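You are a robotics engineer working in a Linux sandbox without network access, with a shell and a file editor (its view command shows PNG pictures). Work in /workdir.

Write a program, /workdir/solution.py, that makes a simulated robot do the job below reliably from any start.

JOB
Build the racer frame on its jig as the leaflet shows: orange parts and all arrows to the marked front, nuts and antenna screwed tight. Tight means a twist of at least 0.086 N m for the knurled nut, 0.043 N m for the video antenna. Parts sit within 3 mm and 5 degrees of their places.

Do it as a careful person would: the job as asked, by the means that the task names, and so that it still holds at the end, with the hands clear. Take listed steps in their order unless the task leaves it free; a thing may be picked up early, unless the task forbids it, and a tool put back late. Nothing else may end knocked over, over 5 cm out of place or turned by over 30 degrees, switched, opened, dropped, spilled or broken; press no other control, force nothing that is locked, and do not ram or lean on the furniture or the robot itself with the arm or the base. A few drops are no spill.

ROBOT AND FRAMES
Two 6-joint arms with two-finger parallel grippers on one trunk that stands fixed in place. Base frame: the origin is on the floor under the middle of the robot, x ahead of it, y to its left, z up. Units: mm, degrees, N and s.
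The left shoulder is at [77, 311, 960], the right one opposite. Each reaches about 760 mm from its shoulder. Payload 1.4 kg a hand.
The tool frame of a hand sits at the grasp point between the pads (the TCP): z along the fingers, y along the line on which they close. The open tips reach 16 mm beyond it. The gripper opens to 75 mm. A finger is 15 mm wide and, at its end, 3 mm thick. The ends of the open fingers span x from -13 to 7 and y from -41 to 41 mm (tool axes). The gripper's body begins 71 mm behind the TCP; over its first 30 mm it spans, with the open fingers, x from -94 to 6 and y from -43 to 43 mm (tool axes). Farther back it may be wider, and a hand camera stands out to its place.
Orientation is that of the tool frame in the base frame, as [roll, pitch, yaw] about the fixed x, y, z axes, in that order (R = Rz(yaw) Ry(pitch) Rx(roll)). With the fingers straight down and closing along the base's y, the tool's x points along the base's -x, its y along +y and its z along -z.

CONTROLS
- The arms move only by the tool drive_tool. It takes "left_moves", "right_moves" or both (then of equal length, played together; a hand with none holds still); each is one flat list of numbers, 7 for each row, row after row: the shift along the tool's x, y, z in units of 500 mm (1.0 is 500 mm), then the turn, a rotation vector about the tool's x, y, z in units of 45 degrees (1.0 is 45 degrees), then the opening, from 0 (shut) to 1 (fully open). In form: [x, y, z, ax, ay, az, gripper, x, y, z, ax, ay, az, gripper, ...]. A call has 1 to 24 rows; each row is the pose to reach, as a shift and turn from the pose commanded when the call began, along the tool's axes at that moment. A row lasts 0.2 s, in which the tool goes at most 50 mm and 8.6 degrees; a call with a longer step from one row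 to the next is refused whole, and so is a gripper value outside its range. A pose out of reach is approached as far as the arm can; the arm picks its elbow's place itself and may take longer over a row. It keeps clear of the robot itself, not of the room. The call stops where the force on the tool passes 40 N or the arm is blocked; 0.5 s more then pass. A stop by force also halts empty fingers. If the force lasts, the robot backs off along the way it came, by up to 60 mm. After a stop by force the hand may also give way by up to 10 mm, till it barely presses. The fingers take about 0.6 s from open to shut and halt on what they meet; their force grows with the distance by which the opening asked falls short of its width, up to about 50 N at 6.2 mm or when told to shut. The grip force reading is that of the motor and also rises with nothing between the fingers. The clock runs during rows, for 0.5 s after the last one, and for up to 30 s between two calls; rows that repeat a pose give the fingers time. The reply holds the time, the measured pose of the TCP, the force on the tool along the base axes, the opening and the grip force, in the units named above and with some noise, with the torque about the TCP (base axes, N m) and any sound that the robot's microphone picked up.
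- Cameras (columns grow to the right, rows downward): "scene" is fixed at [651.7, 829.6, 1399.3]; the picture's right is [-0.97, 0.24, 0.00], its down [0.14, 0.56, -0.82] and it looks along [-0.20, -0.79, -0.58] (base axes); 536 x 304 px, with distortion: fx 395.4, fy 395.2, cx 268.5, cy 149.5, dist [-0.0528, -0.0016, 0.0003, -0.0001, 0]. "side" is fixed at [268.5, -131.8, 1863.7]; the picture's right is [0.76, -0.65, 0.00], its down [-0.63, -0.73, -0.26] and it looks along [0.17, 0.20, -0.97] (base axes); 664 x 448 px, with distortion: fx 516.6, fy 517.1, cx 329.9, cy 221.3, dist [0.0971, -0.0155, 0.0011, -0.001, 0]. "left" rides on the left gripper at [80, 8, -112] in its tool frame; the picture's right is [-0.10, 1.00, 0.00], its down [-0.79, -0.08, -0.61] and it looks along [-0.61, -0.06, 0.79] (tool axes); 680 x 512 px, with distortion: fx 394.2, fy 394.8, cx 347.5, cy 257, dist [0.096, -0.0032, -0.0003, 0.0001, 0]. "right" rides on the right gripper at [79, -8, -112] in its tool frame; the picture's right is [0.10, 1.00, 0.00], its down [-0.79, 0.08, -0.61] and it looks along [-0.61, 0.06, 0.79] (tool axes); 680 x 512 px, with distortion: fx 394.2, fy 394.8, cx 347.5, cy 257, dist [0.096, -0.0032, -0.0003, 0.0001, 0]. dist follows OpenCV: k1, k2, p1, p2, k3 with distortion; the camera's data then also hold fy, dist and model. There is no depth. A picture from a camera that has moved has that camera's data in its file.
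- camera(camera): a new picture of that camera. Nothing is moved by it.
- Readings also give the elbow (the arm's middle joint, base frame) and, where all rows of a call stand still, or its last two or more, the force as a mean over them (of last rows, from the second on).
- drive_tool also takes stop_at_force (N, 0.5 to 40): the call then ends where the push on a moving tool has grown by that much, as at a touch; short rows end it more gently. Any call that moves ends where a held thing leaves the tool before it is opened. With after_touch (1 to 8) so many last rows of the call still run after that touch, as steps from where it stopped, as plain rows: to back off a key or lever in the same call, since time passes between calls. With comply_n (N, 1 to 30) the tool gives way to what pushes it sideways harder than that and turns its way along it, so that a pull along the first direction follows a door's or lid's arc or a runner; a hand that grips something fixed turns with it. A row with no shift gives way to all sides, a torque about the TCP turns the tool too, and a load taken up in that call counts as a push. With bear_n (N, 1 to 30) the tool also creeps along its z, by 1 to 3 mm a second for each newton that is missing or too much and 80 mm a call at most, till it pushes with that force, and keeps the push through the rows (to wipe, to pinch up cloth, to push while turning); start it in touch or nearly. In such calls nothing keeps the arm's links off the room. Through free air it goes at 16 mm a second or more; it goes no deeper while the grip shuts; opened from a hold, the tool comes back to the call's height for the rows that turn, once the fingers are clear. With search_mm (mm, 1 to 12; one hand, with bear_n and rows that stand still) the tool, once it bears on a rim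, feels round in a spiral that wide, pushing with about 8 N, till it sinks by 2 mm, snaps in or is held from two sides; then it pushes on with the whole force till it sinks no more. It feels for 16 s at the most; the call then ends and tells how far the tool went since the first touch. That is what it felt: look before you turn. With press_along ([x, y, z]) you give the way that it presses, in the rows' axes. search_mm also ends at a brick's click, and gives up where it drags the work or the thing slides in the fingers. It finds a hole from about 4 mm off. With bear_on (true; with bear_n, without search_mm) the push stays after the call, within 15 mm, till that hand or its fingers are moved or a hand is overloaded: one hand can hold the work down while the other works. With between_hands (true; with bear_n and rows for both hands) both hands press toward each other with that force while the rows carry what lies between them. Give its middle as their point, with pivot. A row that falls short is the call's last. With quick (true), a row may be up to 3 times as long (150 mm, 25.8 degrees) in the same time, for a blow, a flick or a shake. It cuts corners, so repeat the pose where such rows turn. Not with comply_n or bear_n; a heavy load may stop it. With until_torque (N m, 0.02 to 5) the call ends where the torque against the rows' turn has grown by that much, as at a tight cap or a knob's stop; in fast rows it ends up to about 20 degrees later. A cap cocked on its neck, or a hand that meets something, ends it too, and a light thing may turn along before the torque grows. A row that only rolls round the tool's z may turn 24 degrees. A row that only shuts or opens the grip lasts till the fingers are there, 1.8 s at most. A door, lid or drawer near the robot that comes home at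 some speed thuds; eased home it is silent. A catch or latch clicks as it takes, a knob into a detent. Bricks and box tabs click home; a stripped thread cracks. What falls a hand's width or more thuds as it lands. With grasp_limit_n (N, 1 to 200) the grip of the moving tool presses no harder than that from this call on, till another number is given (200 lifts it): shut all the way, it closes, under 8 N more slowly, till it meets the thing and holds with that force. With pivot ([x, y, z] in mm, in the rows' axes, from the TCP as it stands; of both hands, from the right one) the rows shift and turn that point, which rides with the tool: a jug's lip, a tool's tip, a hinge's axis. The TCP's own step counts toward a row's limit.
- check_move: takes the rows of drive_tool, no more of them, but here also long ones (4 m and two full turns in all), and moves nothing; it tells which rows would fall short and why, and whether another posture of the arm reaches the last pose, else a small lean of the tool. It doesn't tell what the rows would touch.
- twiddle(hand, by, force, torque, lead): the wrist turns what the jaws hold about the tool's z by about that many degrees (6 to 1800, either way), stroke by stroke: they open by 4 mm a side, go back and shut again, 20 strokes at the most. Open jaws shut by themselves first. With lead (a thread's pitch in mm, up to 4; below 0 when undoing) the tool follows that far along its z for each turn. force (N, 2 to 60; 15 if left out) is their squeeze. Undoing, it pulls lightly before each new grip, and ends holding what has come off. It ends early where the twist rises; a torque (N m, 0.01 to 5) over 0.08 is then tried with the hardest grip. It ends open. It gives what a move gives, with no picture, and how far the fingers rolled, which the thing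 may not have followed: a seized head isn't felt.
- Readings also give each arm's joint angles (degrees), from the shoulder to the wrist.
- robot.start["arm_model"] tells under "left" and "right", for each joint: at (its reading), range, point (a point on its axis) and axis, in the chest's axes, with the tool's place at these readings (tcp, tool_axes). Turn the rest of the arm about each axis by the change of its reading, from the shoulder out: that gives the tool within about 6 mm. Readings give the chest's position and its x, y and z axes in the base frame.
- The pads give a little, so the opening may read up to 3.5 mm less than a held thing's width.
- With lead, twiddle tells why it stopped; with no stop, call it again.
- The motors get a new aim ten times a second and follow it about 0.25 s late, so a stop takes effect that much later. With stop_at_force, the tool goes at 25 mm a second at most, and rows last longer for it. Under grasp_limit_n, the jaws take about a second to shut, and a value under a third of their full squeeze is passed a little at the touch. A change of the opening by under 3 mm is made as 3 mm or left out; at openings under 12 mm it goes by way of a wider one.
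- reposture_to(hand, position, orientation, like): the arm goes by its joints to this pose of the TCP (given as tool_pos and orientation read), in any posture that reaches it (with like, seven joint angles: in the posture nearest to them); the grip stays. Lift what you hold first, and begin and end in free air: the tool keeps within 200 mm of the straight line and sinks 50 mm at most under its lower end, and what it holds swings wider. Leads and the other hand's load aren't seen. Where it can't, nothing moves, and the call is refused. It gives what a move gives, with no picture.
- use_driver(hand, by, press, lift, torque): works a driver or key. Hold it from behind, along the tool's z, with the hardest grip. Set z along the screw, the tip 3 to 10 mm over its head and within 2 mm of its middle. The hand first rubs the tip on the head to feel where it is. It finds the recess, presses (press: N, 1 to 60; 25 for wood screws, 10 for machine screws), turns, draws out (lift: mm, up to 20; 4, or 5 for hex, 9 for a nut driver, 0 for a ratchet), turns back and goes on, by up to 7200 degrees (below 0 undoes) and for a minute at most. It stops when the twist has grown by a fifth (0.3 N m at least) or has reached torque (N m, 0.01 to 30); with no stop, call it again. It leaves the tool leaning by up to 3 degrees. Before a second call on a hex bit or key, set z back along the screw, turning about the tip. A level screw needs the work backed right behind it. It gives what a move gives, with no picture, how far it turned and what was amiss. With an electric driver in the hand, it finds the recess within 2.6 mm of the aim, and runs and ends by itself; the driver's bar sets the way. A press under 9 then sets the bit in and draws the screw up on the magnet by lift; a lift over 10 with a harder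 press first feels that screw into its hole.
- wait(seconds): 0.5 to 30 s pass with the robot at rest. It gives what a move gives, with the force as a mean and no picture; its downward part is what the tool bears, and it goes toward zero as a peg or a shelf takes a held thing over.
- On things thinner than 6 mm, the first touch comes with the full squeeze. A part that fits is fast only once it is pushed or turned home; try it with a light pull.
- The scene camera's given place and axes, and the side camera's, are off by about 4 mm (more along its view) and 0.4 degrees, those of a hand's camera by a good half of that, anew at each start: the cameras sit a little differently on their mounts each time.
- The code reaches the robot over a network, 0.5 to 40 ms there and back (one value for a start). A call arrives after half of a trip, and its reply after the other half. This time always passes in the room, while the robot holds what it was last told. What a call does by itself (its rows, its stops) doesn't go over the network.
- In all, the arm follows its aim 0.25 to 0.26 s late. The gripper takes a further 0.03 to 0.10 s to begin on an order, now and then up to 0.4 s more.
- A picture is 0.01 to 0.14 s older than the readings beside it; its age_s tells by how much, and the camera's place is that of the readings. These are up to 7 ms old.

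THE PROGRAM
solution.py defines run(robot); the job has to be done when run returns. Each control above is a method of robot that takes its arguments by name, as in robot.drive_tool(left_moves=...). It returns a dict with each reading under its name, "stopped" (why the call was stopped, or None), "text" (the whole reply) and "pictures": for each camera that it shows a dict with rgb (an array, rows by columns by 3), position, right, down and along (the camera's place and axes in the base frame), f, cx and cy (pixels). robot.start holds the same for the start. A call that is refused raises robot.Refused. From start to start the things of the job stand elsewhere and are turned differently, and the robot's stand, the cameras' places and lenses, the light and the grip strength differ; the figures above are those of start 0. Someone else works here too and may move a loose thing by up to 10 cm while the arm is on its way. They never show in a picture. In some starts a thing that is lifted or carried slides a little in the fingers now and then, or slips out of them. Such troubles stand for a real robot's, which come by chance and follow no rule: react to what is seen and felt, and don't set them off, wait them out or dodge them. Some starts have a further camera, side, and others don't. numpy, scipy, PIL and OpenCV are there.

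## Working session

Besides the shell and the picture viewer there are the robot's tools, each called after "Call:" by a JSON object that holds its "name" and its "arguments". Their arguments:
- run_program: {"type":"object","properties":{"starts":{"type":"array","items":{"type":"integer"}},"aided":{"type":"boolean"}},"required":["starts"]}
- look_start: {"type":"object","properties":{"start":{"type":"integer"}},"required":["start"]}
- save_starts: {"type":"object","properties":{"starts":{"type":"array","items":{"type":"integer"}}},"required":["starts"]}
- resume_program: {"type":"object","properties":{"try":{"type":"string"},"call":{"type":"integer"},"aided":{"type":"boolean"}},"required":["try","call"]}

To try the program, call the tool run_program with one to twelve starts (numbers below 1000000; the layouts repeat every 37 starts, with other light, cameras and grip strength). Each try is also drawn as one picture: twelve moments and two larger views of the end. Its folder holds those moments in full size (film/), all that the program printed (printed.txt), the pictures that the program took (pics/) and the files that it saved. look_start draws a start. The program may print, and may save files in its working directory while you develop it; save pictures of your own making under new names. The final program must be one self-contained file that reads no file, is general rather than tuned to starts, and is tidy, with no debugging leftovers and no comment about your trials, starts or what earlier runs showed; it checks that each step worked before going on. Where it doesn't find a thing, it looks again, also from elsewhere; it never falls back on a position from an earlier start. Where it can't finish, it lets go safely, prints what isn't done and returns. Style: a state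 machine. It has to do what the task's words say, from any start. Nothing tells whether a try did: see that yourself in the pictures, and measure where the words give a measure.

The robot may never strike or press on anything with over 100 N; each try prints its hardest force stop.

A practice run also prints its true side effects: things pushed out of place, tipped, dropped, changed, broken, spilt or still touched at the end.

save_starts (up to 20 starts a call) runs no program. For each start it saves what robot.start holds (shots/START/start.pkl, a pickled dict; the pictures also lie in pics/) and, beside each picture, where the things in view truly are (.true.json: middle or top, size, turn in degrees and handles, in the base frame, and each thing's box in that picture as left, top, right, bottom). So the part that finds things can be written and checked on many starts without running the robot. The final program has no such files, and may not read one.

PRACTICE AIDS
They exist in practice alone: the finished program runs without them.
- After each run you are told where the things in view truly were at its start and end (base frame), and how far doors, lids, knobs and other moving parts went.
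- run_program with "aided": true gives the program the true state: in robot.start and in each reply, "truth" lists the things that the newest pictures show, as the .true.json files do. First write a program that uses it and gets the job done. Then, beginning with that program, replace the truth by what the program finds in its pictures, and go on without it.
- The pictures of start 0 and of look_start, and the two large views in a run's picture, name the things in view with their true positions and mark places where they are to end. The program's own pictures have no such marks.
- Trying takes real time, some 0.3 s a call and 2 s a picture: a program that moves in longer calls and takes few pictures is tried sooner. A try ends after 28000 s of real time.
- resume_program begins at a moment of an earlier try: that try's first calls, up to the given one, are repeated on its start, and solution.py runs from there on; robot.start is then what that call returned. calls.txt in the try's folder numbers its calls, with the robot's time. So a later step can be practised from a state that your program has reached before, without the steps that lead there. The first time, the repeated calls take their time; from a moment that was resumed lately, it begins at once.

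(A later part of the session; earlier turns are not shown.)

```bash
cd /workdir; wc -l src/*.py; cat src/75_skills.py
```

```text
   334 src/10_geom.py
   199 src/20_models.py
   322 src/30_vision.py
   351 src/40_arm.py
   123 src/50_kinds.py
   405 src/60_world.py
   361 src/70_plan.py
   403 src/75_skills.py
   214 src/80_job.py
  2712 total


# ---------------------------------------------------------------- skills

SQUEEZE = 25
BRISK = dict(mm=100, degrees=24.5, quick=True)


def fly(arm, path, grip=None):
    """Brings a hand along a way through free air."""
    if not arm.move(path, grip, hold=1):
        raise Trouble("the hand was stopped on its way")
    arm.off(path[-1], np.zeros((1, 3)))  #D
    arm.retrim(0.25)


def step_aside(world, arm):
    """Draws a hand in free air straight back from the other arm, if that is near."""
    gaps, ways = arm.gaps([arm.tool], arm.opening)
    if gaps.min() < ARMS_APART:
        away = unit((np.exp(-gaps / 8)[..., None] * unit(ways)).sum((0, 1, 2)))
        goal = within_reach(arm, pose(30 * away) @ arm.tool)
        if goal is not None and min(hand_clearance(T, arm.opening, world.obstacles())[0] for T in (arm.tool, goal)) > 12:
            arm.move(straight(arm.tool, goal))


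def park(world, arm):
    rest = hand_pose(apply(arm.stand, (200, 167 if arm.hand == "left" else -167, 15)), 0, 0)
    if norm(arm.tool[:3, 3] - rest[:3, 3]) > 70:
        step_aside(world, arm)
        fly(arm, route(world, arm, rest))


def travel(world, arm, goal, grip=None):
    """Brings a hand to a pose, after sending the other one away if that is near its way."""
    path = route(world, arm, goal, False)
    way = path + [raised(goal, -40)]
    apart = arm.spacing(way, max(arm.opening, grip or 0)).min()
    if apart < ARMS_APART or apart < 2 * ARMS_APART and arm.meets_other(way):
        park(world, arm.other)
    fly(arm, path, grip)


def watch(world, arm, work, points):
    """Posts the idle arm where it sees some points while this one works in some poses."""
    idle = arm.other
    for post in lookouts(world, idle, work, points)[:12]:
        there = norm(post[:3, 3] - idle.tool[:3, 3]) < 1 and angle_between(post, idle.tool) < 1
        path = [post] if there else route(world, idle, post)
        nearer = pose(10 * unit((post[:3, 3] - work[0][:3, 3]) * [1, 1, 0]))
        note('  watch way', idle.spacing(path, OPEN).min())  #D
        if not idle.meets_other(path, [nearer @ T for T in work]):
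            if not there:
                fly(idle, path, OPEN)
            return
    park(world, idle)
    raise Trouble("the other hand finds no place to watch from")


def rise(arm, mm, grip=None):
    """Goes straight up, or as nearly so as the arm reaches."""
    start = arm.tool
    path = [within_reach(arm, T) for T in straight(start, raised(start, mm), 14)]
    return arm.move([T for T in path if T is not None] or [start], grip)


def moved(kind, A, B):
    """The farthest that any point of a thing lies apart in two poses."""
    points = kind.cloud[::9] if kind.twin else kind.cloud[::9] * [0, 0, 1]
    return np.linalg.norm(apply(A, points) - apply(B, points), axis=1).max()


def reach_for(world, move):
    """Brings the open fingers round a thing. Tells whether it still lay where it was planned for."""
    arm, thing, planned = move.arm, move.thing, move.thing.T
    grasp = inv(planned) @ move.tool
    hover = within_reach(arm, raised(move.tool, 40))
    travel(world, arm, hover, move.opening)
    for height in (40, 14, 0):
        if height < 40:
            arm.settle(raised(thing.T @ grasp, height), 1.0 if height == 0 else 2, 0.8 if height == 0 else 3)
        world.look(arm, wanted=thing)
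        if not thing.lying or moved(thing.kind, thing.T, planned) > (3 if height else 5):
            rise(arm, 40 - height)
            return False
    sideways, height = arm.off(thing.T @ grasp, np.zeros((1, 3)))
    if sideways > 1.3 or abs(height) > 1.1:
        arm.settle(thing.T @ grasp, 1.0, 0.8)
    return True


def grip(world, move):
    """Shuts the fingers on a thing and lifts it a little."""
    arm, thing, width = move.arm, move.thing, move.thing.kind.widths[move.grasp]
    arm.jaws(0, 5, grasp_limit_n=SQUEEZE)
    note('gripped', thing.kind.name, arm.opening, 'for', width)  #D
    if not max(width - 5, 1.2) < arm.opening < width + 2.5:
        arm.jaws(width + 10)
        raise Trouble(f"the {thing.kind.name} is not rightly between the fingers")
    cloud = apply(inv(world.frame.T) @ thing.T, thing.kind.cloud)
    among_pins = cloud[np.abs(cloud[:, :2]).max(1) < OUTER + 4, 2]
    T = inv(arm.tool) @ thing.T
    thing.set(T, carry(spread(1.0, 1.5), pose(thing.kind.middle)) + carry(spread(0, np.array([0, 3, 0])), inv(T) @ shift(z=12)))
    thing.holder, thing.width, thing.goal, arm.held = arm, width, None, thing
    rise(arm, max(25, OUTER_TIP + 8 - among_pins.min(initial=OUTER_TIP)))
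    world.look(arm)
    check_hold(arm)


def slipped(arm):
    return arm.held is not None and arm.opening < max(arm.held.width - 6, 1.2)


def check_hold(arm):
    if slipped(arm):
        raise Trouble(f"the {arm.held.kind.name} has slipped out")


def let_go(world, arm, opening, T=None):
    """Opens the fingers; the thing is then taken to lie at T, or where it is."""
    thing = arm.held
    T = thing.place if T is None else T
    thing.set(T, doubt_about(T, thing.kind.middle, [1, 1, 1], [1, 1, 1.5]))
    thing.holder = arm.held = None
    arm.jaws(opening)


def set_down(world, move):
    arm, thing, place = move.arm, move.thing, move.place
    travel(world, arm, raised(place @ inv(thing.T), 20))
    check_hold(arm)
    world.look(arm)
    low = apply(inv(place @ inv(thing.T)), apply(place, thing.kind.middle) * [1, 1, 0])[None]
    corners = apply(place @ inv(thing.T), hand_corners(move.detail))
    lift = max(0.3, (np.where(hand_corners(0)[:, 2] > 0, 0.5, 7) - corners[:, 2] + ground(corners, 3)).max())
    arm.settle(raised(place @ inv(thing.T), lift + 6), 2, 2, 3, low)
    arm.settle(raised(place @ inv(thing.T), lift), 2, 0.9, 3, low)
    let_go(world, arm, move.detail, place)
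    rise(arm, 40)
    world.look(arm, wanted=thing)


class Fitting:
    """Brings a held thing down over its pins, watched by both hands' cameras.

    The frame lies loose in its jig and tips at a light push on one pin. So the holes are
    lined up in free air, dipped only a little, and go deeper once the pictures show them on.
    """

    def __init__(self, world, thing, seat):
        self.world, self.thing, self.seat, self.arm = world, thing, seat, thing.holder
        self.rest = world.frame.T
        self.tips, self.levels = pin_tips(thing, seat)
        self.seen, self.drift = False, np.zeros(6)

    def tool_at(self, height):
        return raised(self.rest @ self.seat, height) @ inv(self.thing.T)

    def holes(self):
        return apply(self.thing.T, self.thing.kind.holes)

    def offsets(self, level):
        """For the holes that meet their pins at a level: where they are, from the pins' tips."""
        holes = apply(inv(self.world.frame.T) @ self.thing.place, self.thing.kind.holes)
        return (holes - self.tips)[np.abs(self.levels - level) < 1]

    def gauge(self, level):
        """The worst miss of those holes, and their depth on the pins."""
        d = self.offsets(level)
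        note('  gauge', level, d.mean(0), 'worst', np.linalg.norm(d[:, :2], axis=1).max(), 'frame', twist(inv(self.rest) @ self.world.frame.T) * [1, 1, 1, 57, 57, 57], self.seen)  #D
        return np.linalg.norm(d[:, :2], axis=1).max(), -d[:, 2].mean()

    def look(self, touched):
        world = self.world
        if touched:
            world.disturb(1.5)
        fits = world.look(self.arm, self.arm.other)
        check_hold(self.arm)
        self.seen = world.frame in fits and world.frame_share(fits) > SEEN_WELL
        if self.seen and self.gauge(self.levels.max())[1] < -1:
            self.rest = world.frame.T

    def approach(self):
        world, arm, first = self.world, self.arm, self.levels.max()
        travel(world, arm, self.tool_at(first + 12))
        check_hold(arm)
        part = apply(raised(self.rest @ self.seat, first), thin(self.thing.kind.cloud, 40))
        pins = apply(self.rest, np.vstack([self.tips - down * UP for down in np.linspace(0, 12, 24 // len(self.tips))]))
        watch(world, arm, [self.tool_at(h) for h in (first, 0, first + 30)], np.vstack([part, pins]))
        self.look(False)

    def line_up(self, level, touched):
        for _ in range(4):
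            if min(self.arm.joints(self.tool_at(h))[1] for h in (level + 4, level - 4)) < 0:
                raise Trouble(f"the {self.thing.kind.name} is out of reach of its pins in this grasp")
            self.arm.settle(self.tool_at(level + 3.5), 0.6, 1.5, 5, self.holes())
            self.look(touched)
            miss, depth = self.gauge(level)
            if miss < 0.75 and self.seen:
                break
            touched = depth > -1

    def dip(self, level):
        """Dips the holes onto their pins. Tells whether they went on; if not, the next dip allows for the drift."""
        for push in range(3):
            self.arm.trim_for_descent()
            self.arm.trim -= self.drift * (push == 0)
            self.lower(level - 2.7)
            self.look(True)
            miss, depth = self.gauge(level)
            if self.seen and depth > 1.4 and miss < 1.4:
                return True
            if miss > (1.1 if depth > -1 else 1.5) or angle_between(self.rest, self.world.frame.T) > 2:
                break
        self.drift[:2] = np.clip(self.drift[:2] + 0.55 * self.seen * self.offsets(level)[:, :2].mean(0), -2.5, 2.5)
        note('not engaged', self.drift[:2])  #D
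        return False

    def lower(self, height):
        if not self.arm.move([self.tool_at(height)], mm=8, degrees=2):
            raise Trouble(f"the {self.thing.kind.name} ran into something")
        return self.arm.off(self.tool_at(height), self.holes())

    def enter(self, level):
        for attempt in range(6):
            self.line_up(level, attempt > 0 or level < self.levels.max() - 1)
            if self.dip(level):
                return
            self.lower(level + 7)
        raise Trouble(f"the {self.thing.kind.name} does not go onto its pins")

    def slide(self, start, end):
        for height in np.linspace(start, end, 2 + int(abs(start - end) / 9))[1:]:
            self.arm.retrim(np.array([0.5, 0.5, 0.3, 0.3, 0.3, 0.3]))
            self.lower(height)
        self.look(True)
        self.gauge(self.levels.min())

    def meet_thread(self, level, release):
        """Goes on down to where the thread begins. Tells whether the thing got there."""
        for _ in range(3):
            miss, depth = self.gauge(level)
            if self.seen and level - depth < release + 1.0:
                return True
            if miss > 1.4 or angle_between(self.rest, self.world.frame.T) > 2:
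                break
            self.slide(release, release - 0.5)
        note('NOTE thread not met')  #D
        return False

    def run(self, release):
        self.approach()
        first, last = self.levels.max(), self.levels.min()
        for _ in range(3):
            self.enter(first)
            if last < first - 1:
                self.enter(last)
            self.slide(last - 3, release)
            if not self.thing.kind.thread or self.meet_thread(last, release):
                return
            self.lower(first + 7)
        raise Trouble(f"the {self.thing.kind.name} does not reach its thread")


def start_thread(world, arm, axis):
    """Gives the held thing its first turn, so that it has caught its thread when it is let go."""
    park(world, arm.other)
    grasp = inv(axis) @ arm.tool
    runs = sweeps(arm, axis, grasp, arm.held.width + 5, world.obstacles())
    end = max(-150, min((run[-1] for run in runs if run[0] >= -10 > run[-1]), default=0))
    note('first turn', end)  #D
    if end and arm.move(orbit(arm, shift(z=-0.3) @ axis, grasp, 0, end, 12), **BRISK):
        arm.held.turned = -end


class Screwing:
    """Turns a nut or the antenna down its thread, stroke by stroke, and counts the degrees.

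    The far threads are out of an upright hand's reach, so the fingers may lean, and a stroke
    swings the whole hand about the thread's axis. It bears down a little, which keeps the frame
    in its jig. The squeeze bounds the twist: the pads slip before a thread is harmed.
    """

    SLOW, SPARE = 150, 750

    def __init__(self, world, thing):
        self.world, self.thing, self.thread = world, thing, thing.kind.thread
        self.width = thing.kind.widths[0]
        self.opening = self.width + 9
        self.arm, self.grasp, self.first, self.last = best_sweep(world, thing, self.opening)
        self.contact = apply(inv(self.grasp), thing.kind.touches[:1])
        self.axis = pose((world.frame.T @ thing.goal)[:3, 3])
        note('NOTE sweep', self.arm.hand, tdesc(self.tool_at(self.first)), self.first, self.last)  #D

    def left(self):
        """The degrees left to the seat, by the count."""
        return max(0, self.thread.degrees - self.thing.turned)

    def place(self, lift=0.0):
        return raised(self.axis, self.thread.length * self.left() / self.thread.degrees + lift)

    def tool_at(self, yaw, lift=0.0):
        return self.place(lift) @ turn(z=yaw) @ self.grasp

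    def arc(self, start, end, pace, lift=0.0):
        return orbit(self.arm, self.place(lift), self.grasp, start, end, pace)

    def look(self):
        """Sees that the frame is still in its jig. Gives the thing's height over its seat in the picture."""
        world, thing = self.world, self.thing
        thing.set(self.place(), doubt_about(self.place(), thing.kind.middle, [0.5, 0.5, 0.8], [0.7, 0.7, 5]))
        fits = world.look(self.arm, wanted=thing)
        self.axis = pose((world.frame.T @ thing.goal)[:3, 3])
        note('  height', thing.T[2, 3] - self.axis[2, 3], 'left', self.left(), twist(inv(self.place()) @ thing.T) * [1, 1, 1, 57, 57, 57], 'frame', twist(world.frame.T) * [1, 1, 1, 57, 57, 57], world.frame_share(fits), getattr(fits.get(thing), 'share', 0), true_turn(thing, world))  #D
        if world.frame_share(fits) < SEEN_BADLY:
            raise Trouble("the frame is not seen in its jig")
        return thing.T[2, 3] - self.axis[2, 3]

    def settle(self, yaw, mm):
        """Nudges the fingers round the thing; the trim stays the one that suits a swing."""
        trim = self.arm.trim
        self.arm.settle(self.tool_at(yaw), mm, mm, 4, self.contact)
        self.arm.trim = trim

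    def approach(self):
        world, arm, kind = self.world, self.arm, self.thing.kind
        lift = kind.cloud[:, 2].max() - kind.touches[0][2] + self.thread.depth + 8
        yaws = np.linspace(self.last, self.first, 13)
        way = np.array([self.tool_at(yaw, lift) for yaw in yaws])
        if arm.spacing(way, self.opening).min() < 2 * ARMS_APART:
            park(world, arm.other)
        room = arm.joints(way)[1]
        start, *_, end = yaws[room >= min(1, np.sort(room)[-2])]
        travel(world, arm, self.tool_at(start, lift), self.opening)
        self.look()
        arm.move(self.arc(start, end, 20, lift), hold=1, **BRISK)
        self.look()
        arm.retrim()
        self.settle(end, 1.5)
        if end < self.first:
            self.swing_back(end)

    def swing_back(self, start):
        """Opens the fingers and brings them round to where a stroke begins."""
        arm = self.arm
        if not arm.move(self.arc(start, self.first, 20), self.opening, wait=1, **BRISK):
            raise Trouble("the hand ran into something")
        sideways, height = arm.off(self.tool_at(self.first), self.contact)
        arm.retrim(0.4)
        if sideways > 2.5 or abs(height) > 2.2:
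            self.settle(self.first, 1.8)

    def stroke(self, span, pace, squeeze, **stop):
        """Grips, turns clockwise, lets go and swings back. Gives the degrees turned, and whether the twist ended it."""
        arm, thing, trim = self.arm, self.thing, self.arm.trim
        end = max(self.last, self.first - span)
        if arm.move(self.arc(self.first, end, pace, -1.2), 0, wait=1, grasp_limit_n=squeeze, **BRISK, **stop):
            arm.off(self.tool_at(end), self.contact)  #D
            yaw = end
        else:
            middle = (self.first + end) / 2
            yaw = middle + wrap(heading(arm.tool @ inv(self.tool_at(middle))))
        note('  stroke open', arm.opening, arm.squeeze, 'T', arm.torque, 'F', arm.force, 'turned', self.first - yaw, arm.stop)  #D
        held, firm, arm.trim = abs(arm.opening - self.width + 1.5) < 4, "torque" in arm.stop, trim
        if not held:
            raise Trouble(f"the fingers lost the {thing.kind.name}")
        thing.turned += self.first - yaw
        self.swing_back(yaw)
        return self.first - yaw, firm

    def run_down(self):
        """Spins the thing till it is nearly on its seat."""
        looked = self.left()
        for _ in range(80):
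            if self.left() < self.SLOW + 30:
                break
            self.stroke(self.left() - self.SLOW, 17, self.thread.spin)
            if looked - self.left() > 420:
                self.look()
                looked = self.left()

    def tighten(self):
        """Slow, hard strokes, till the thread's torque ends three in a row. Tells whether it did."""
        stops = 0
        for _ in range(3 + math.ceil((self.left() + self.SPARE) / min(100, self.first - self.last))):
            turned, firm = self.stroke(100, 8, self.thread.squeeze, until_torque=self.thread.torque)
            self.look()  #D
            note('NOTE tighten', firm, 'after', turned, true_turn(self.thing, self.world))  #D
            stops = stops + 1 if firm and turned < 30 else int(firm)
            if stops == 3:
                return True
        return False

    def run(self):
        """A thing that stands on its seat while the pads slip on it, far past its count, is tight too."""
        self.approach()
        self.run_down()
        stopped = self.tighten()
        height = self.look()
        rise(self.arm, 30)
        note('NOTE screwed', stopped, height, self.thing.turned)  #D
        if height > 2.2 or not stopped and self.thing.turned < self.thread.degrees + 2 * self.SPARE:
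            raise Trouble(f"the {self.thing.kind.name} is not tight on its seat")
```

```bash
cd /workdir; cat src/70_plan.py
```

```text
# ---------------------------------------------------------------- planning

OUTER_TIP, INNER_TIP, STUD = 62.5, 49.5, np.array([32.93, 0, 38.5])
REGRASP_COST = 5.0
ARMS_APART = 50


def raised(T, mm):
    return shift(z=mm) @ T


def hand_clearance(tool, opening, obstacles, rises=(0,)):
    """The hand's least distance from the obstacles, at each of some heights over a pose."""
    local = apply(inv(tool), obstacles)
    up, out = tool[2, :3], []
    middle = local - up * np.mean(rises)
    reach = np.abs(up) * np.ptp(rises) + 22
    local = local[(np.abs(middle[:, 0]) < 100 + reach[0]) & (np.abs(middle[:, 1]) < 68 + reach[1])
                  & (middle[:, 2] < 16 + reach[2])]
    for rise in rises:
        out.append(hand_distance(local - up * rise, opening).min(initial=22))
    return np.array(out)


def pin_tips(thing, seat):
    """For each hole of a thing the tip of its pin, and how far over its seat it meets that."""
    holes = apply(seat, thing.kind.holes)
    far = np.abs(holes[:, :2]).max(1)
    tips = np.where(far > 45, 20 + STUD[2], np.where(far > 21, OUTER_TIP, INNER_TIP))
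    return np.column_stack([holes[:, :2], tips]), tips - holes[:, 2]


def entry_height(thing, seat):
    """How far over its seat a thing meets its first and its last pin."""
    heights = pin_tips(thing, seat)[1]
    return heights.max(), heights.min()


class Station:
    """One place where a thing may lie, and what each arm and grasp would cost there."""

    def __init__(self, thing, T, arms, grasps, widths, obstacles, slack, seat=False, extra=0.0):
        self.thing, self.T, self.arms, self.widths, self.seat = thing, T, arms, widths, seat
        self.obstacles, self.extra, self.details = obstacles, extra, {}
        self.poses = T @ thing.kind.twins
        self.tools = tools = self.poses[:, None] @ grasps
        taken = np.arange(len(grasps)) >= len(thing.kind.grasps)
        self.slack = 1.0 * taken + slack
        top = entry_height(thing, T)[0] + 5 if seat else 10
        slant = np.degrees(np.arccos(np.clip(-tools[..., 2, 2], -1, 1)))
        cost = (np.maximum(slant - 15, 0) / 30) ** 2 + 1.5 * np.maximum(tools[..., 2, 0], 0)
        cost = cost + seat * (0.5 * np.maximum(slant - 44, 0) + 12 * np.maximum(tools[..., 2, 0] - 0.15, 0))
        corners = np.array([hand_corners(w + 8) for w in widths])
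        corners = np.einsum("knij,ncj->knci", tools[..., :3, :3], corners) + tools[..., None, :3, 3]
        over = corners[..., 2] - ground(corners, 3)
        tips, rest = over[..., [0, 1, 6, 7]].min(-1), over[..., [2, 3, 4, 5, 8, 9, 10, 11]].min(-1)
        lift = np.clip(np.maximum(0.5 - tips, 8.5 - rest), 0, 9) * taken * (not seat)
        cost = cost + np.where((tips + lift < -0.9) | (rest + lift < 8), np.inf, 1.2 * np.maximum(1.5 - tips - lift, 0) ** 2)
        cost = cost + 6 * np.abs(tools[..., 2, 1]) + 0.5 * lift
        self.cost = np.array([cost] * len(arms))
        self.release = thing.kind.thread.length if thing.kind.thread else 0.0
        for i, arm in enumerate(arms):
            room = np.inf
            for height in (0, top):
                q, left = arm.joints(shift(z=height) @ tools)
                room = np.minimum(room, np.minimum(left, 0.7 * (q[..., 2] / DEG - 35) + taken * 3))
            self.cost[i] += np.where(room < 1.5, np.inf, 4 * np.exp(-np.maximum(room, 0) / 7))
            if seat and thing.kind.thread:
                self.cost[i] += sum(0.8 * np.roll(room < 1.5, k, 0) for k in range(1, 7))

    def check(self, arm, twin, grasp):
        """Tests one hold for collisions, once. Tells whether that had been done before."""
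        if (twin, grasp) in self.details:
            return True
        tool, width = self.tools[twin, grasp], self.widths[grasp]
        slack = self.slack[grasp]
        if self.seat:
            first, last = entry_height(self.thing, self.T)
            rises = self.release + np.r_[0, np.arange(1.5, first + 14, 2.5)]
            gaps = np.minimum(*(hand_clearance(tool, w, self.obstacles, rises) for w in (width, width + 5)))
            gaps = np.minimum.accumulate(gaps[::-1])[::-1] + slack
            costs = np.where((gaps > 0.8) & (rises <= max(self.release, last - 5)), 0.2 * rises + 5 / np.maximum(gaps, 0.1) ** 1.5, np.inf)
            cost, detail = costs.min(), rises[costs.argmin()]
        else:
            around = np.vstack([self.obstacles, apply(self.poses[twin], self.thing.kind.cloud)])
            openings = (width + 13, width + 7)
            gaps = [hand_clearance(tool, w, around, (0, 4, 9, 15, 23, 33)).min() for w in openings]
            gap = min(max(gaps), hand_clearance(tool, width, self.obstacles)[0] + 0.7) + slack
            cost, detail = 5 / gap ** 1.5 if gap > 0.8 else np.inf, openings[int(np.argmax(gaps))]
        self.details[twin, grasp] = detail
        self.cost[:, twin, grasp] += cost
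        return False


class Move:
    """One carry: which arm takes the thing how, and where it brings it."""

    def __init__(self, cost, arm, grasp, source, target):
        self.cost, self.arm, self.grasp = cost, arm, grasp
        self.tool, self.opening = source
        self.station, twin = target
        self.thing = self.station.thing
        self.place, self.detail = self.station.poses[twin], self.station.details[twin, grasp]


def free_places(world, thing, obstacles):
    """Poses on bare parts of the board where a thing could be put down for a new grasp."""
    kind = thing.kind
    taken = [obstacles[obstacles[:, 2] > 0.5, :2], circle(40, 20), circle(75, 40), circle(105, 60) * [1, 0.9]]
    if world.kept_clear is not None:
        taken += [circle(r, 60, world.kept_clear) for r in (15, 30, 45, 60, 75)]
    taken = np.vstack(taken)
    cell, corner = 2.0, np.array([-200.0, -360.0])
    free = on_board(np.stack(np.meshgrid(np.arange(170) * cell + corner[0], np.arange(360) * cell + corner[1],
                                         indexing="ij"), -1), 4).astype(np.uint8)
    i = ((taken - corner) / cell).round().astype(int)
    i = i[((i >= 0) & (i < free.shape)).all(1)]
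    free[i[:, 0], i[:, 1]] = 0
    room = cv2.distanceTransform(cv2.erode(free, np.ones((2, 2), np.uint8)), cv2.DIST_L2, 5) * cell
    grid = np.array(list(itertools.product(range(-160, 101, 10), range(-320, 321, 10))), float)
    now = thing.holder.tool @ thing.T if thing.holder else thing.T
    hubs = np.array([apply(now, kind.middle)[:2], (-120, 135), (0, 135), (-120, -140), (-120, -250), (-140, 0)])
    rests = [rest for i, rest in enumerate(kind.rests) if i == 0 or norm(rest[2, :3] - now[2, :3]) < 0.5
             or i < kind.usual and lean(now) > 45 or not kind.twin and lean(now) > 45]
    for rest in rests:
        for yaw in range(0, max(1, kind.twin) if lean(rest) < 1 else 360, 15):
            lie = turn(z=yaw) @ pose(-apply(rest, kind.middle) * [1, 1, 0]) @ rest
            i = ((grid[:, None] + apply(lie, thin(kind.cloud, 70))[:, :2] - corner) / cell).round().astype(int)
            gaps = room[np.clip(i[..., 0], 0, 169), np.clip(i[..., 1], 0, 359)].min(1)
            value = np.where(gaps < 7, 1e6, 8 * np.maximum(16 - gaps, 0))
            for k in {int(np.argmin(value + np.linalg.norm(grid - hub, axis=1))) for hub in hubs}:
                if gaps[k] >= 7:
                    yield shift(*grid[k]) @ lie, value[k] / 60 + (kind.colour == RED and not kind.twin and lean(rest) < 1)


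def plan(world, thing, seat, shun=(), slack=0.0, without=()):
    """The first carry of the cheapest way to get a thing onto its seat (None: out of the way).

    Grasps like those in shun cost more; slack lets the hand come that much nearer to other things.
    """
    kind = thing.kind
    obstacles = world.obstacles(but=[thing, *without])
    arms, grasps, widths, costs = world.arms, kind.grasps, kind.widths, kind.costs
    if thing.holder:
        grasps, widths, costs = np.concatenate([grasps, [inv(thing.T)]]), np.r_[widths, thing.width], np.r_[costs, 0]

    def station(T, **more):
        return Station(thing, T, arms, grasps, widths, obstacles, slack, **more)

    hold = np.full((2, len(grasps)), np.inf)
    if thing.holder:
        source = None
        hold[arms.index(thing.holder), -1] = 0
    else:
        source = station(thing.T)
        for i, arm in enumerate(arms):
            now = arm.tool
            if norm(now[:3, 3] - apply(thing.T, kind.middle)) < 130:
                source.cost[i] += 0.42 * np.linalg.norm(source.tools[..., :3, :3] - now[:3, :3], axis=(-1, -2)) - 0.8
            for tool in shun:
                source.cost[i] += 3 * (np.abs(source.tools[..., :3, :3] - tool[:3, :3]).max((-1, -2)) < 0.3)
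    goals = [station(seat, seat=True)] if seat is not None else []
    move = cheapest(source, hold, [], goals, costs) if goals else None
    if move is None or move.cost > REGRASP_COST + 4:
        stops = [station(T, extra=extra) for T, extra in free_places(world, thing, obstacles)]
        move = cheapest(source, hold, stops, goals, costs) if goals else cheapest(source, hold, [], stops, costs)
    return move


def cheapest(source, hold, stops, goals, costs):
    """Searches chains of up to four carries; collisions are tested only along the best one."""
    stations = stops + goals
    if not goals:
        return None
    table = np.array([s.cost.min(1) for s in stations])
    extras = np.array([s.extra for s in stations])
    for _ in range(2500):
        holds = [source.cost.min(1) + costs if source else hold]
        reached = []
        for _ in range(4 if stops else 1):
            total = (table + holds[-1]).reshape(len(table), -1)
            reached.append((total.min(1) + extras, total.argmin(1)))
            if stops:
                again = table[:len(stops)] + (reached[-1][0][:len(stops)] + REGRASP_COST)[:, None, None]
                holds.append(again.min(0) + costs)
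                reached[-1] += (again.argmin(0),)
        ends = np.array([r[0][len(stops):] for r in reached])
        depth, goal = np.unravel_index(ends.argmin(), ends.shape)
        if not np.isfinite(ends.min()):
            return None
        at, tested = len(stops) + goal, True
        for layer in range(depth, -1, -1):
            arm, grasp = np.unravel_index(reached[layer][1][at], hold.shape)
            target = stations[at]
            before = reached[layer - 1][2][arm, grasp] if layer else None
            twins = []
            for index, place in ((at, target), (before, stations[before] if layer else source)):
                if place:
                    twins.append(int(place.cost[arm, :, grasp].argmin()))
                    tested &= place.check(arm, twins[-1], grasp)
                    if index is not None:
                        table[index] = place.cost.min(1)
            at = before
        if tested:
            start = (source.tools[twins[1], grasp], source.details[twins[1], grasp]) if source else (None, None)
            return Move(ends.min(), target.arms[arm], grasp, start, (target, twins[0]))
    return None


def sweeps(arm, axis, grasp, opening, obstacles):
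    """The runs of yaws, each clockwise, through which a hand can swing about an upright axis."""
    yaws = np.arange(180, -181, -5)
    tools = np.array([axis @ turn(z=yaw) @ grasp for yaw in yaws])
    q, room = arm.joints(np.array([tools, shift(z=5) @ tools]))
    free = ((room > 2.5) & (q[..., 2] > 37 * DEG)).all(0)
    for i in np.flatnonzero(free):
        free[i] = (hand_clearance(tools[i], opening, obstacles)[0] > 1.2
                   and apply(tools[i], hand_corners(opening))[:, 2].min() > 10)
    return [run for run in np.split(yaws[free], np.flatnonzero(np.diff(yaws[free]) < -5) + 1) if len(run)]


def strain(arm, axis, grasp, yaws):
    """Along a swing about an axis, the degrees summed up of whichever joint has the most to do; big joints count more."""
    q = arm.joints(np.array([axis @ turn(z=yaw) @ grasp for yaw in yaws]))[0]
    steps = np.abs(np.diff(q, axis=0)) / DEG * [2.4, 2.4, 2.4, 2.4, 1.2, 1]
    return np.r_[0, np.cumsum(np.maximum(steps.max(1), np.abs(np.diff(yaws))))]


def orbit(arm, axis, grasp, start, end, pace):
    """The poses of a swing about an axis, so paced that the soft joints keep up with it."""
    yaws = np.linspace(start, end, 25)
    sums = strain(arm, axis, grasp, yaws)
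    return [axis @ turn(z=yaw) @ grasp for yaw in np.interp(eased(sums[-1], pace) * sums[-1], sums, yaws)]


def best_sweep(world, thing, opening):
    """The arm, grasp and yaws that turn a seated thing the fastest with the least lean."""
    kind, options = thing.kind, []
    axis, obstacles = pose((world.frame.T @ thing.goal)[:3, 3]), world.obstacles(but=[thing])
    obstacles = obstacles[np.linalg.norm(obstacles[:, :2] - axis[:2, 3], axis=1) < 260]
    for tilt, arm in itertools.product(range(0, 67, 6), world.arms):
        for grasp, *_ in kind.holds(kind.touches[0], (0,), kind.widths[0], (kind.thread.depth,), 0, (tilt,)):
            for run in sweeps(arm, axis, grasp, opening, obstacles):
                sums = strain(arm, axis, grasp, run)
                options += [((run[a] - run[b]) / (sums[b] - sums[a] + 90) * (1 - tilt / 250), arm, grasp, run[a], run[b])
                            for a, b in itertools.combinations(range(len(run)), 2) if b - a > 5 and sums[b] - sums[a] < 265]
    if not options:
        raise Trouble(f"there is no room to turn the {kind.name}")
    return max(options, key=lambda option: option[0])[1:]


def within_reach(arm, tool):
    """The pose itself, or the nearest one toward (or away from) the shoulder that the arm reaches."""
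    inward = unit((arm.stand[:3, 3] - tool[:3, 3]) * [1, 1, 0])
    ways = np.array([pose(inward * mm) @ tool for mm in sorted(range(-60, 200, 4), key=abs)])
    room = arm.joints(ways)[1]
    return ways[np.argmax(room > 0.5)] if room.max() > 0.5 else None


def eased(length, step):
    """Shares of a way, slow at both ends, none longer than step."""
    count = max(1, math.ceil(1.45 * length / step))
    t = (np.arange(count) + 1) / count
    return 0.2 * t + 0.8 * (1 - np.cos(math.pi * t)) / 2


def straight(A, B, step=20):
    return [blend(A, B, t) for t in eased(max(norm(B[:3, 3] - A[:3, 3]), 4 * angle_between(A, B)), step)]


def swing(arm, A, B):
    """From A to B by the joints, but never lower than along a straight slope."""
    qa, qb = (backward(arm.reading(T))[0] for T in (A, B))
    length = max(norm(B[:3, 3] - A[:3, 3]) * 1.1, 5.6 * angle_between(A, B), 5 * np.abs(qb - qa).max() / DEG)
    path = []
    for t in eased(length, 42):
        T = arm.true(forward(qa + (qb - qa) * t)[0])
        higher = within_reach(arm, raised(T, max(0, A[2, 3] + (B[2, 3] - A[2, 3]) * t - T[2, 3])))
        path.append(T if higher is None else higher)
    return path[:-1] + [B]


def route(world, arm, goal, shy=True):
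    """A way to a pose, as low as keeps the hand and its load clear (if shy, of the other arm too)."""
    start, obstacles = arm.tool, world.obstacles()
    tree = cKDTree(obstacles) if arm.held else None
    opening = max(arm.opening, arm.grip * OPEN)

    def gap(T):
        points = apply(T, hand_corners(opening))
        least = hand_clearance(T, opening, obstacles)[0]
        if arm.held:
            load = apply(T @ arm.held.T, arm.held.kind.cloud[::4])
            points = np.vstack([points, load])
            least = min(least, tree.query(load, distance_upper_bound=22)[0].min())
        return min(least, (points[:, 2] - ground(points, 10)).min())

    best = None
    ends = min(gap(start), gap(goal), 8)
    apart = min(arm.spacing([start, goal], opening).min() - 5, ARMS_APART)
    top = max(start[2, 3], goal[2, 3])
    for height in (None, top, top + 15, top + 30, top + 50, top + 80, top + 120, top + 170):
        a, b = (T if height is None else within_reach(arm, raised(T, height - T[2, 3])) for T in (start, goal))
        if a is None or b is None:
            continue
        up, over, down = straight(start, a), swing(arm, a, b), straight(b, goal)
        need = 14 if norm(a[:3, 3] - b[:3, 3]) > 25 or angle_between(a, b) > 12 else ends - 1
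        dense = [T for A, B in zip([a] + over, over) for T in between(A, B, 16, 7)]
        spare = min(min(gap(T) for T in dense) - need, min(gap(T) for T in up + down) - ends + 2,
                    (arm.spacing(up + dense + down, opening).min() - apart) * shy)
        if best is None or spare > best[0]:
            best = spare, up * (a is not start) + over + down * (b is not goal)
        if spare >= 0:
            break
    note('  route', arm.hand, 'to', goal[:3, 3], 'spare', best[0], 'height', height, 'rows', len(best[1]))  #D
    return best[1]


def viewpoint(arm, target, distance):
    """A reachable pose from which the hand's camera sees a point, clear of the fingers."""
    ray = arm.mount[:3, 3] + distance * arm.mount[:3, :3] @ unit([0, -0.3, 1])
    bearing = math.degrees(math.atan2(*(np.asarray(target)[:2] - arm.stand[:2, 3])[::-1]))
    options = [(abs(tilt - 5) / 20 + abs(yaw) / 60, hand_pose(target, yaw, tilt) @ pose(-ray))
               for tilt in range(-20, 51, 5) for yaw in (0, bearing / 2, bearing)]
    room = arm.joints(np.array([T for _, T in options]))[1]
    value = np.array([cost for cost, _ in options]) + np.maximum(8 - room, 0)
    return options[value.argmin()][1] if room[value.argmin()] > 0 else None


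def lookouts(world, arm, work, points):
    """Poses from which the idle arm's camera sees some points while the other hand works there, best first."""
    worker, target = arm.other, points.mean(0)
    rays = [mm * unit([u, v, 1]) for mm in (190, 240, 300, 370) for u in (-0.42, 0, 0.42) for v in (-0.33, -0.08)]
    turned = np.array([hand_pose(target, yaw, tilt) for yaw in range(-150, 151, 15) for tilt in range(0, 61, 10)])
    tools = np.concatenate([[arm.tool]] + [turned @ pose(-apply(arm.mount, ray)) for ray in rays])
    room = arm.joints(tools)[1]
    tools, room = (a[(room > 1) & (tools[:, 2, 3] > 55) & ((tools @ arm.mount)[:, 2, 3] > 85)] for a in (tools, room))
    cameras = tools @ arm.mount
    sight = target - cameras[:, :3, 3]
    own = unit(target - (work[0] @ worker.mount)[:3, 3])
    apart = arm.spacing(tools, OPEN, np.array(work))
    cost = (np.linalg.norm(sight, axis=1) / 110 + 2.5 * (unit(sight) @ own) ** 2 + 12 * (unit(sight)[:, 2] + 0.55) ** 2
            + 1.5 * np.exp(-room / 6) + np.maximum(75 - apart, 0) / 25
            + np.minimum(np.linalg.norm(tools[:, :3, 3] - arm.tool[:3, 3], axis=1), 100) / 200)
    balls, obstacles = worker.balls(work[0][None], worker.opening)[0, :-4], world.obstacles()
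    options = []
    for i in np.flatnonzero(apart > ARMS_APART)[np.argsort(cost[apart > ARMS_APART])][:150]:
        if len(options) > 8 and cost[i] > min(options)[0] + 0.5:
            break
        T = inv(cameras[i])
        seen = apply(T, points)
        fingers = worker.finger_bodies(T @ work[0]) + arm.finger_bodies(inv(arm.mount), OPEN)
        lost = (hidden(seen, fingers, 1) | behind_balls(seen, np.column_stack([apply(T, balls[:, :3]), balls[:, 3]]))
                | (np.abs(seen[:, :2]) > seen[:, 2:] * [0.75, 0.55]).any(1))
        if hand_clearance(tools[i], OPEN, obstacles)[0] > 20:
            options.append((cost[i] + 5 * lost.mean(), i))
    i = min(options)[1] if options else 0  #D
    note('  lookout', arm.hand, tdesc(tools[i]), 'sight', sight[i], 'cos', float(unit(sight[i]) @ own), 'cost', min(options, default=[0])[0], cost[i], 'apart', apart[i], len(options))  #D
    return [tools[i] for _, i in sorted(options)]
```

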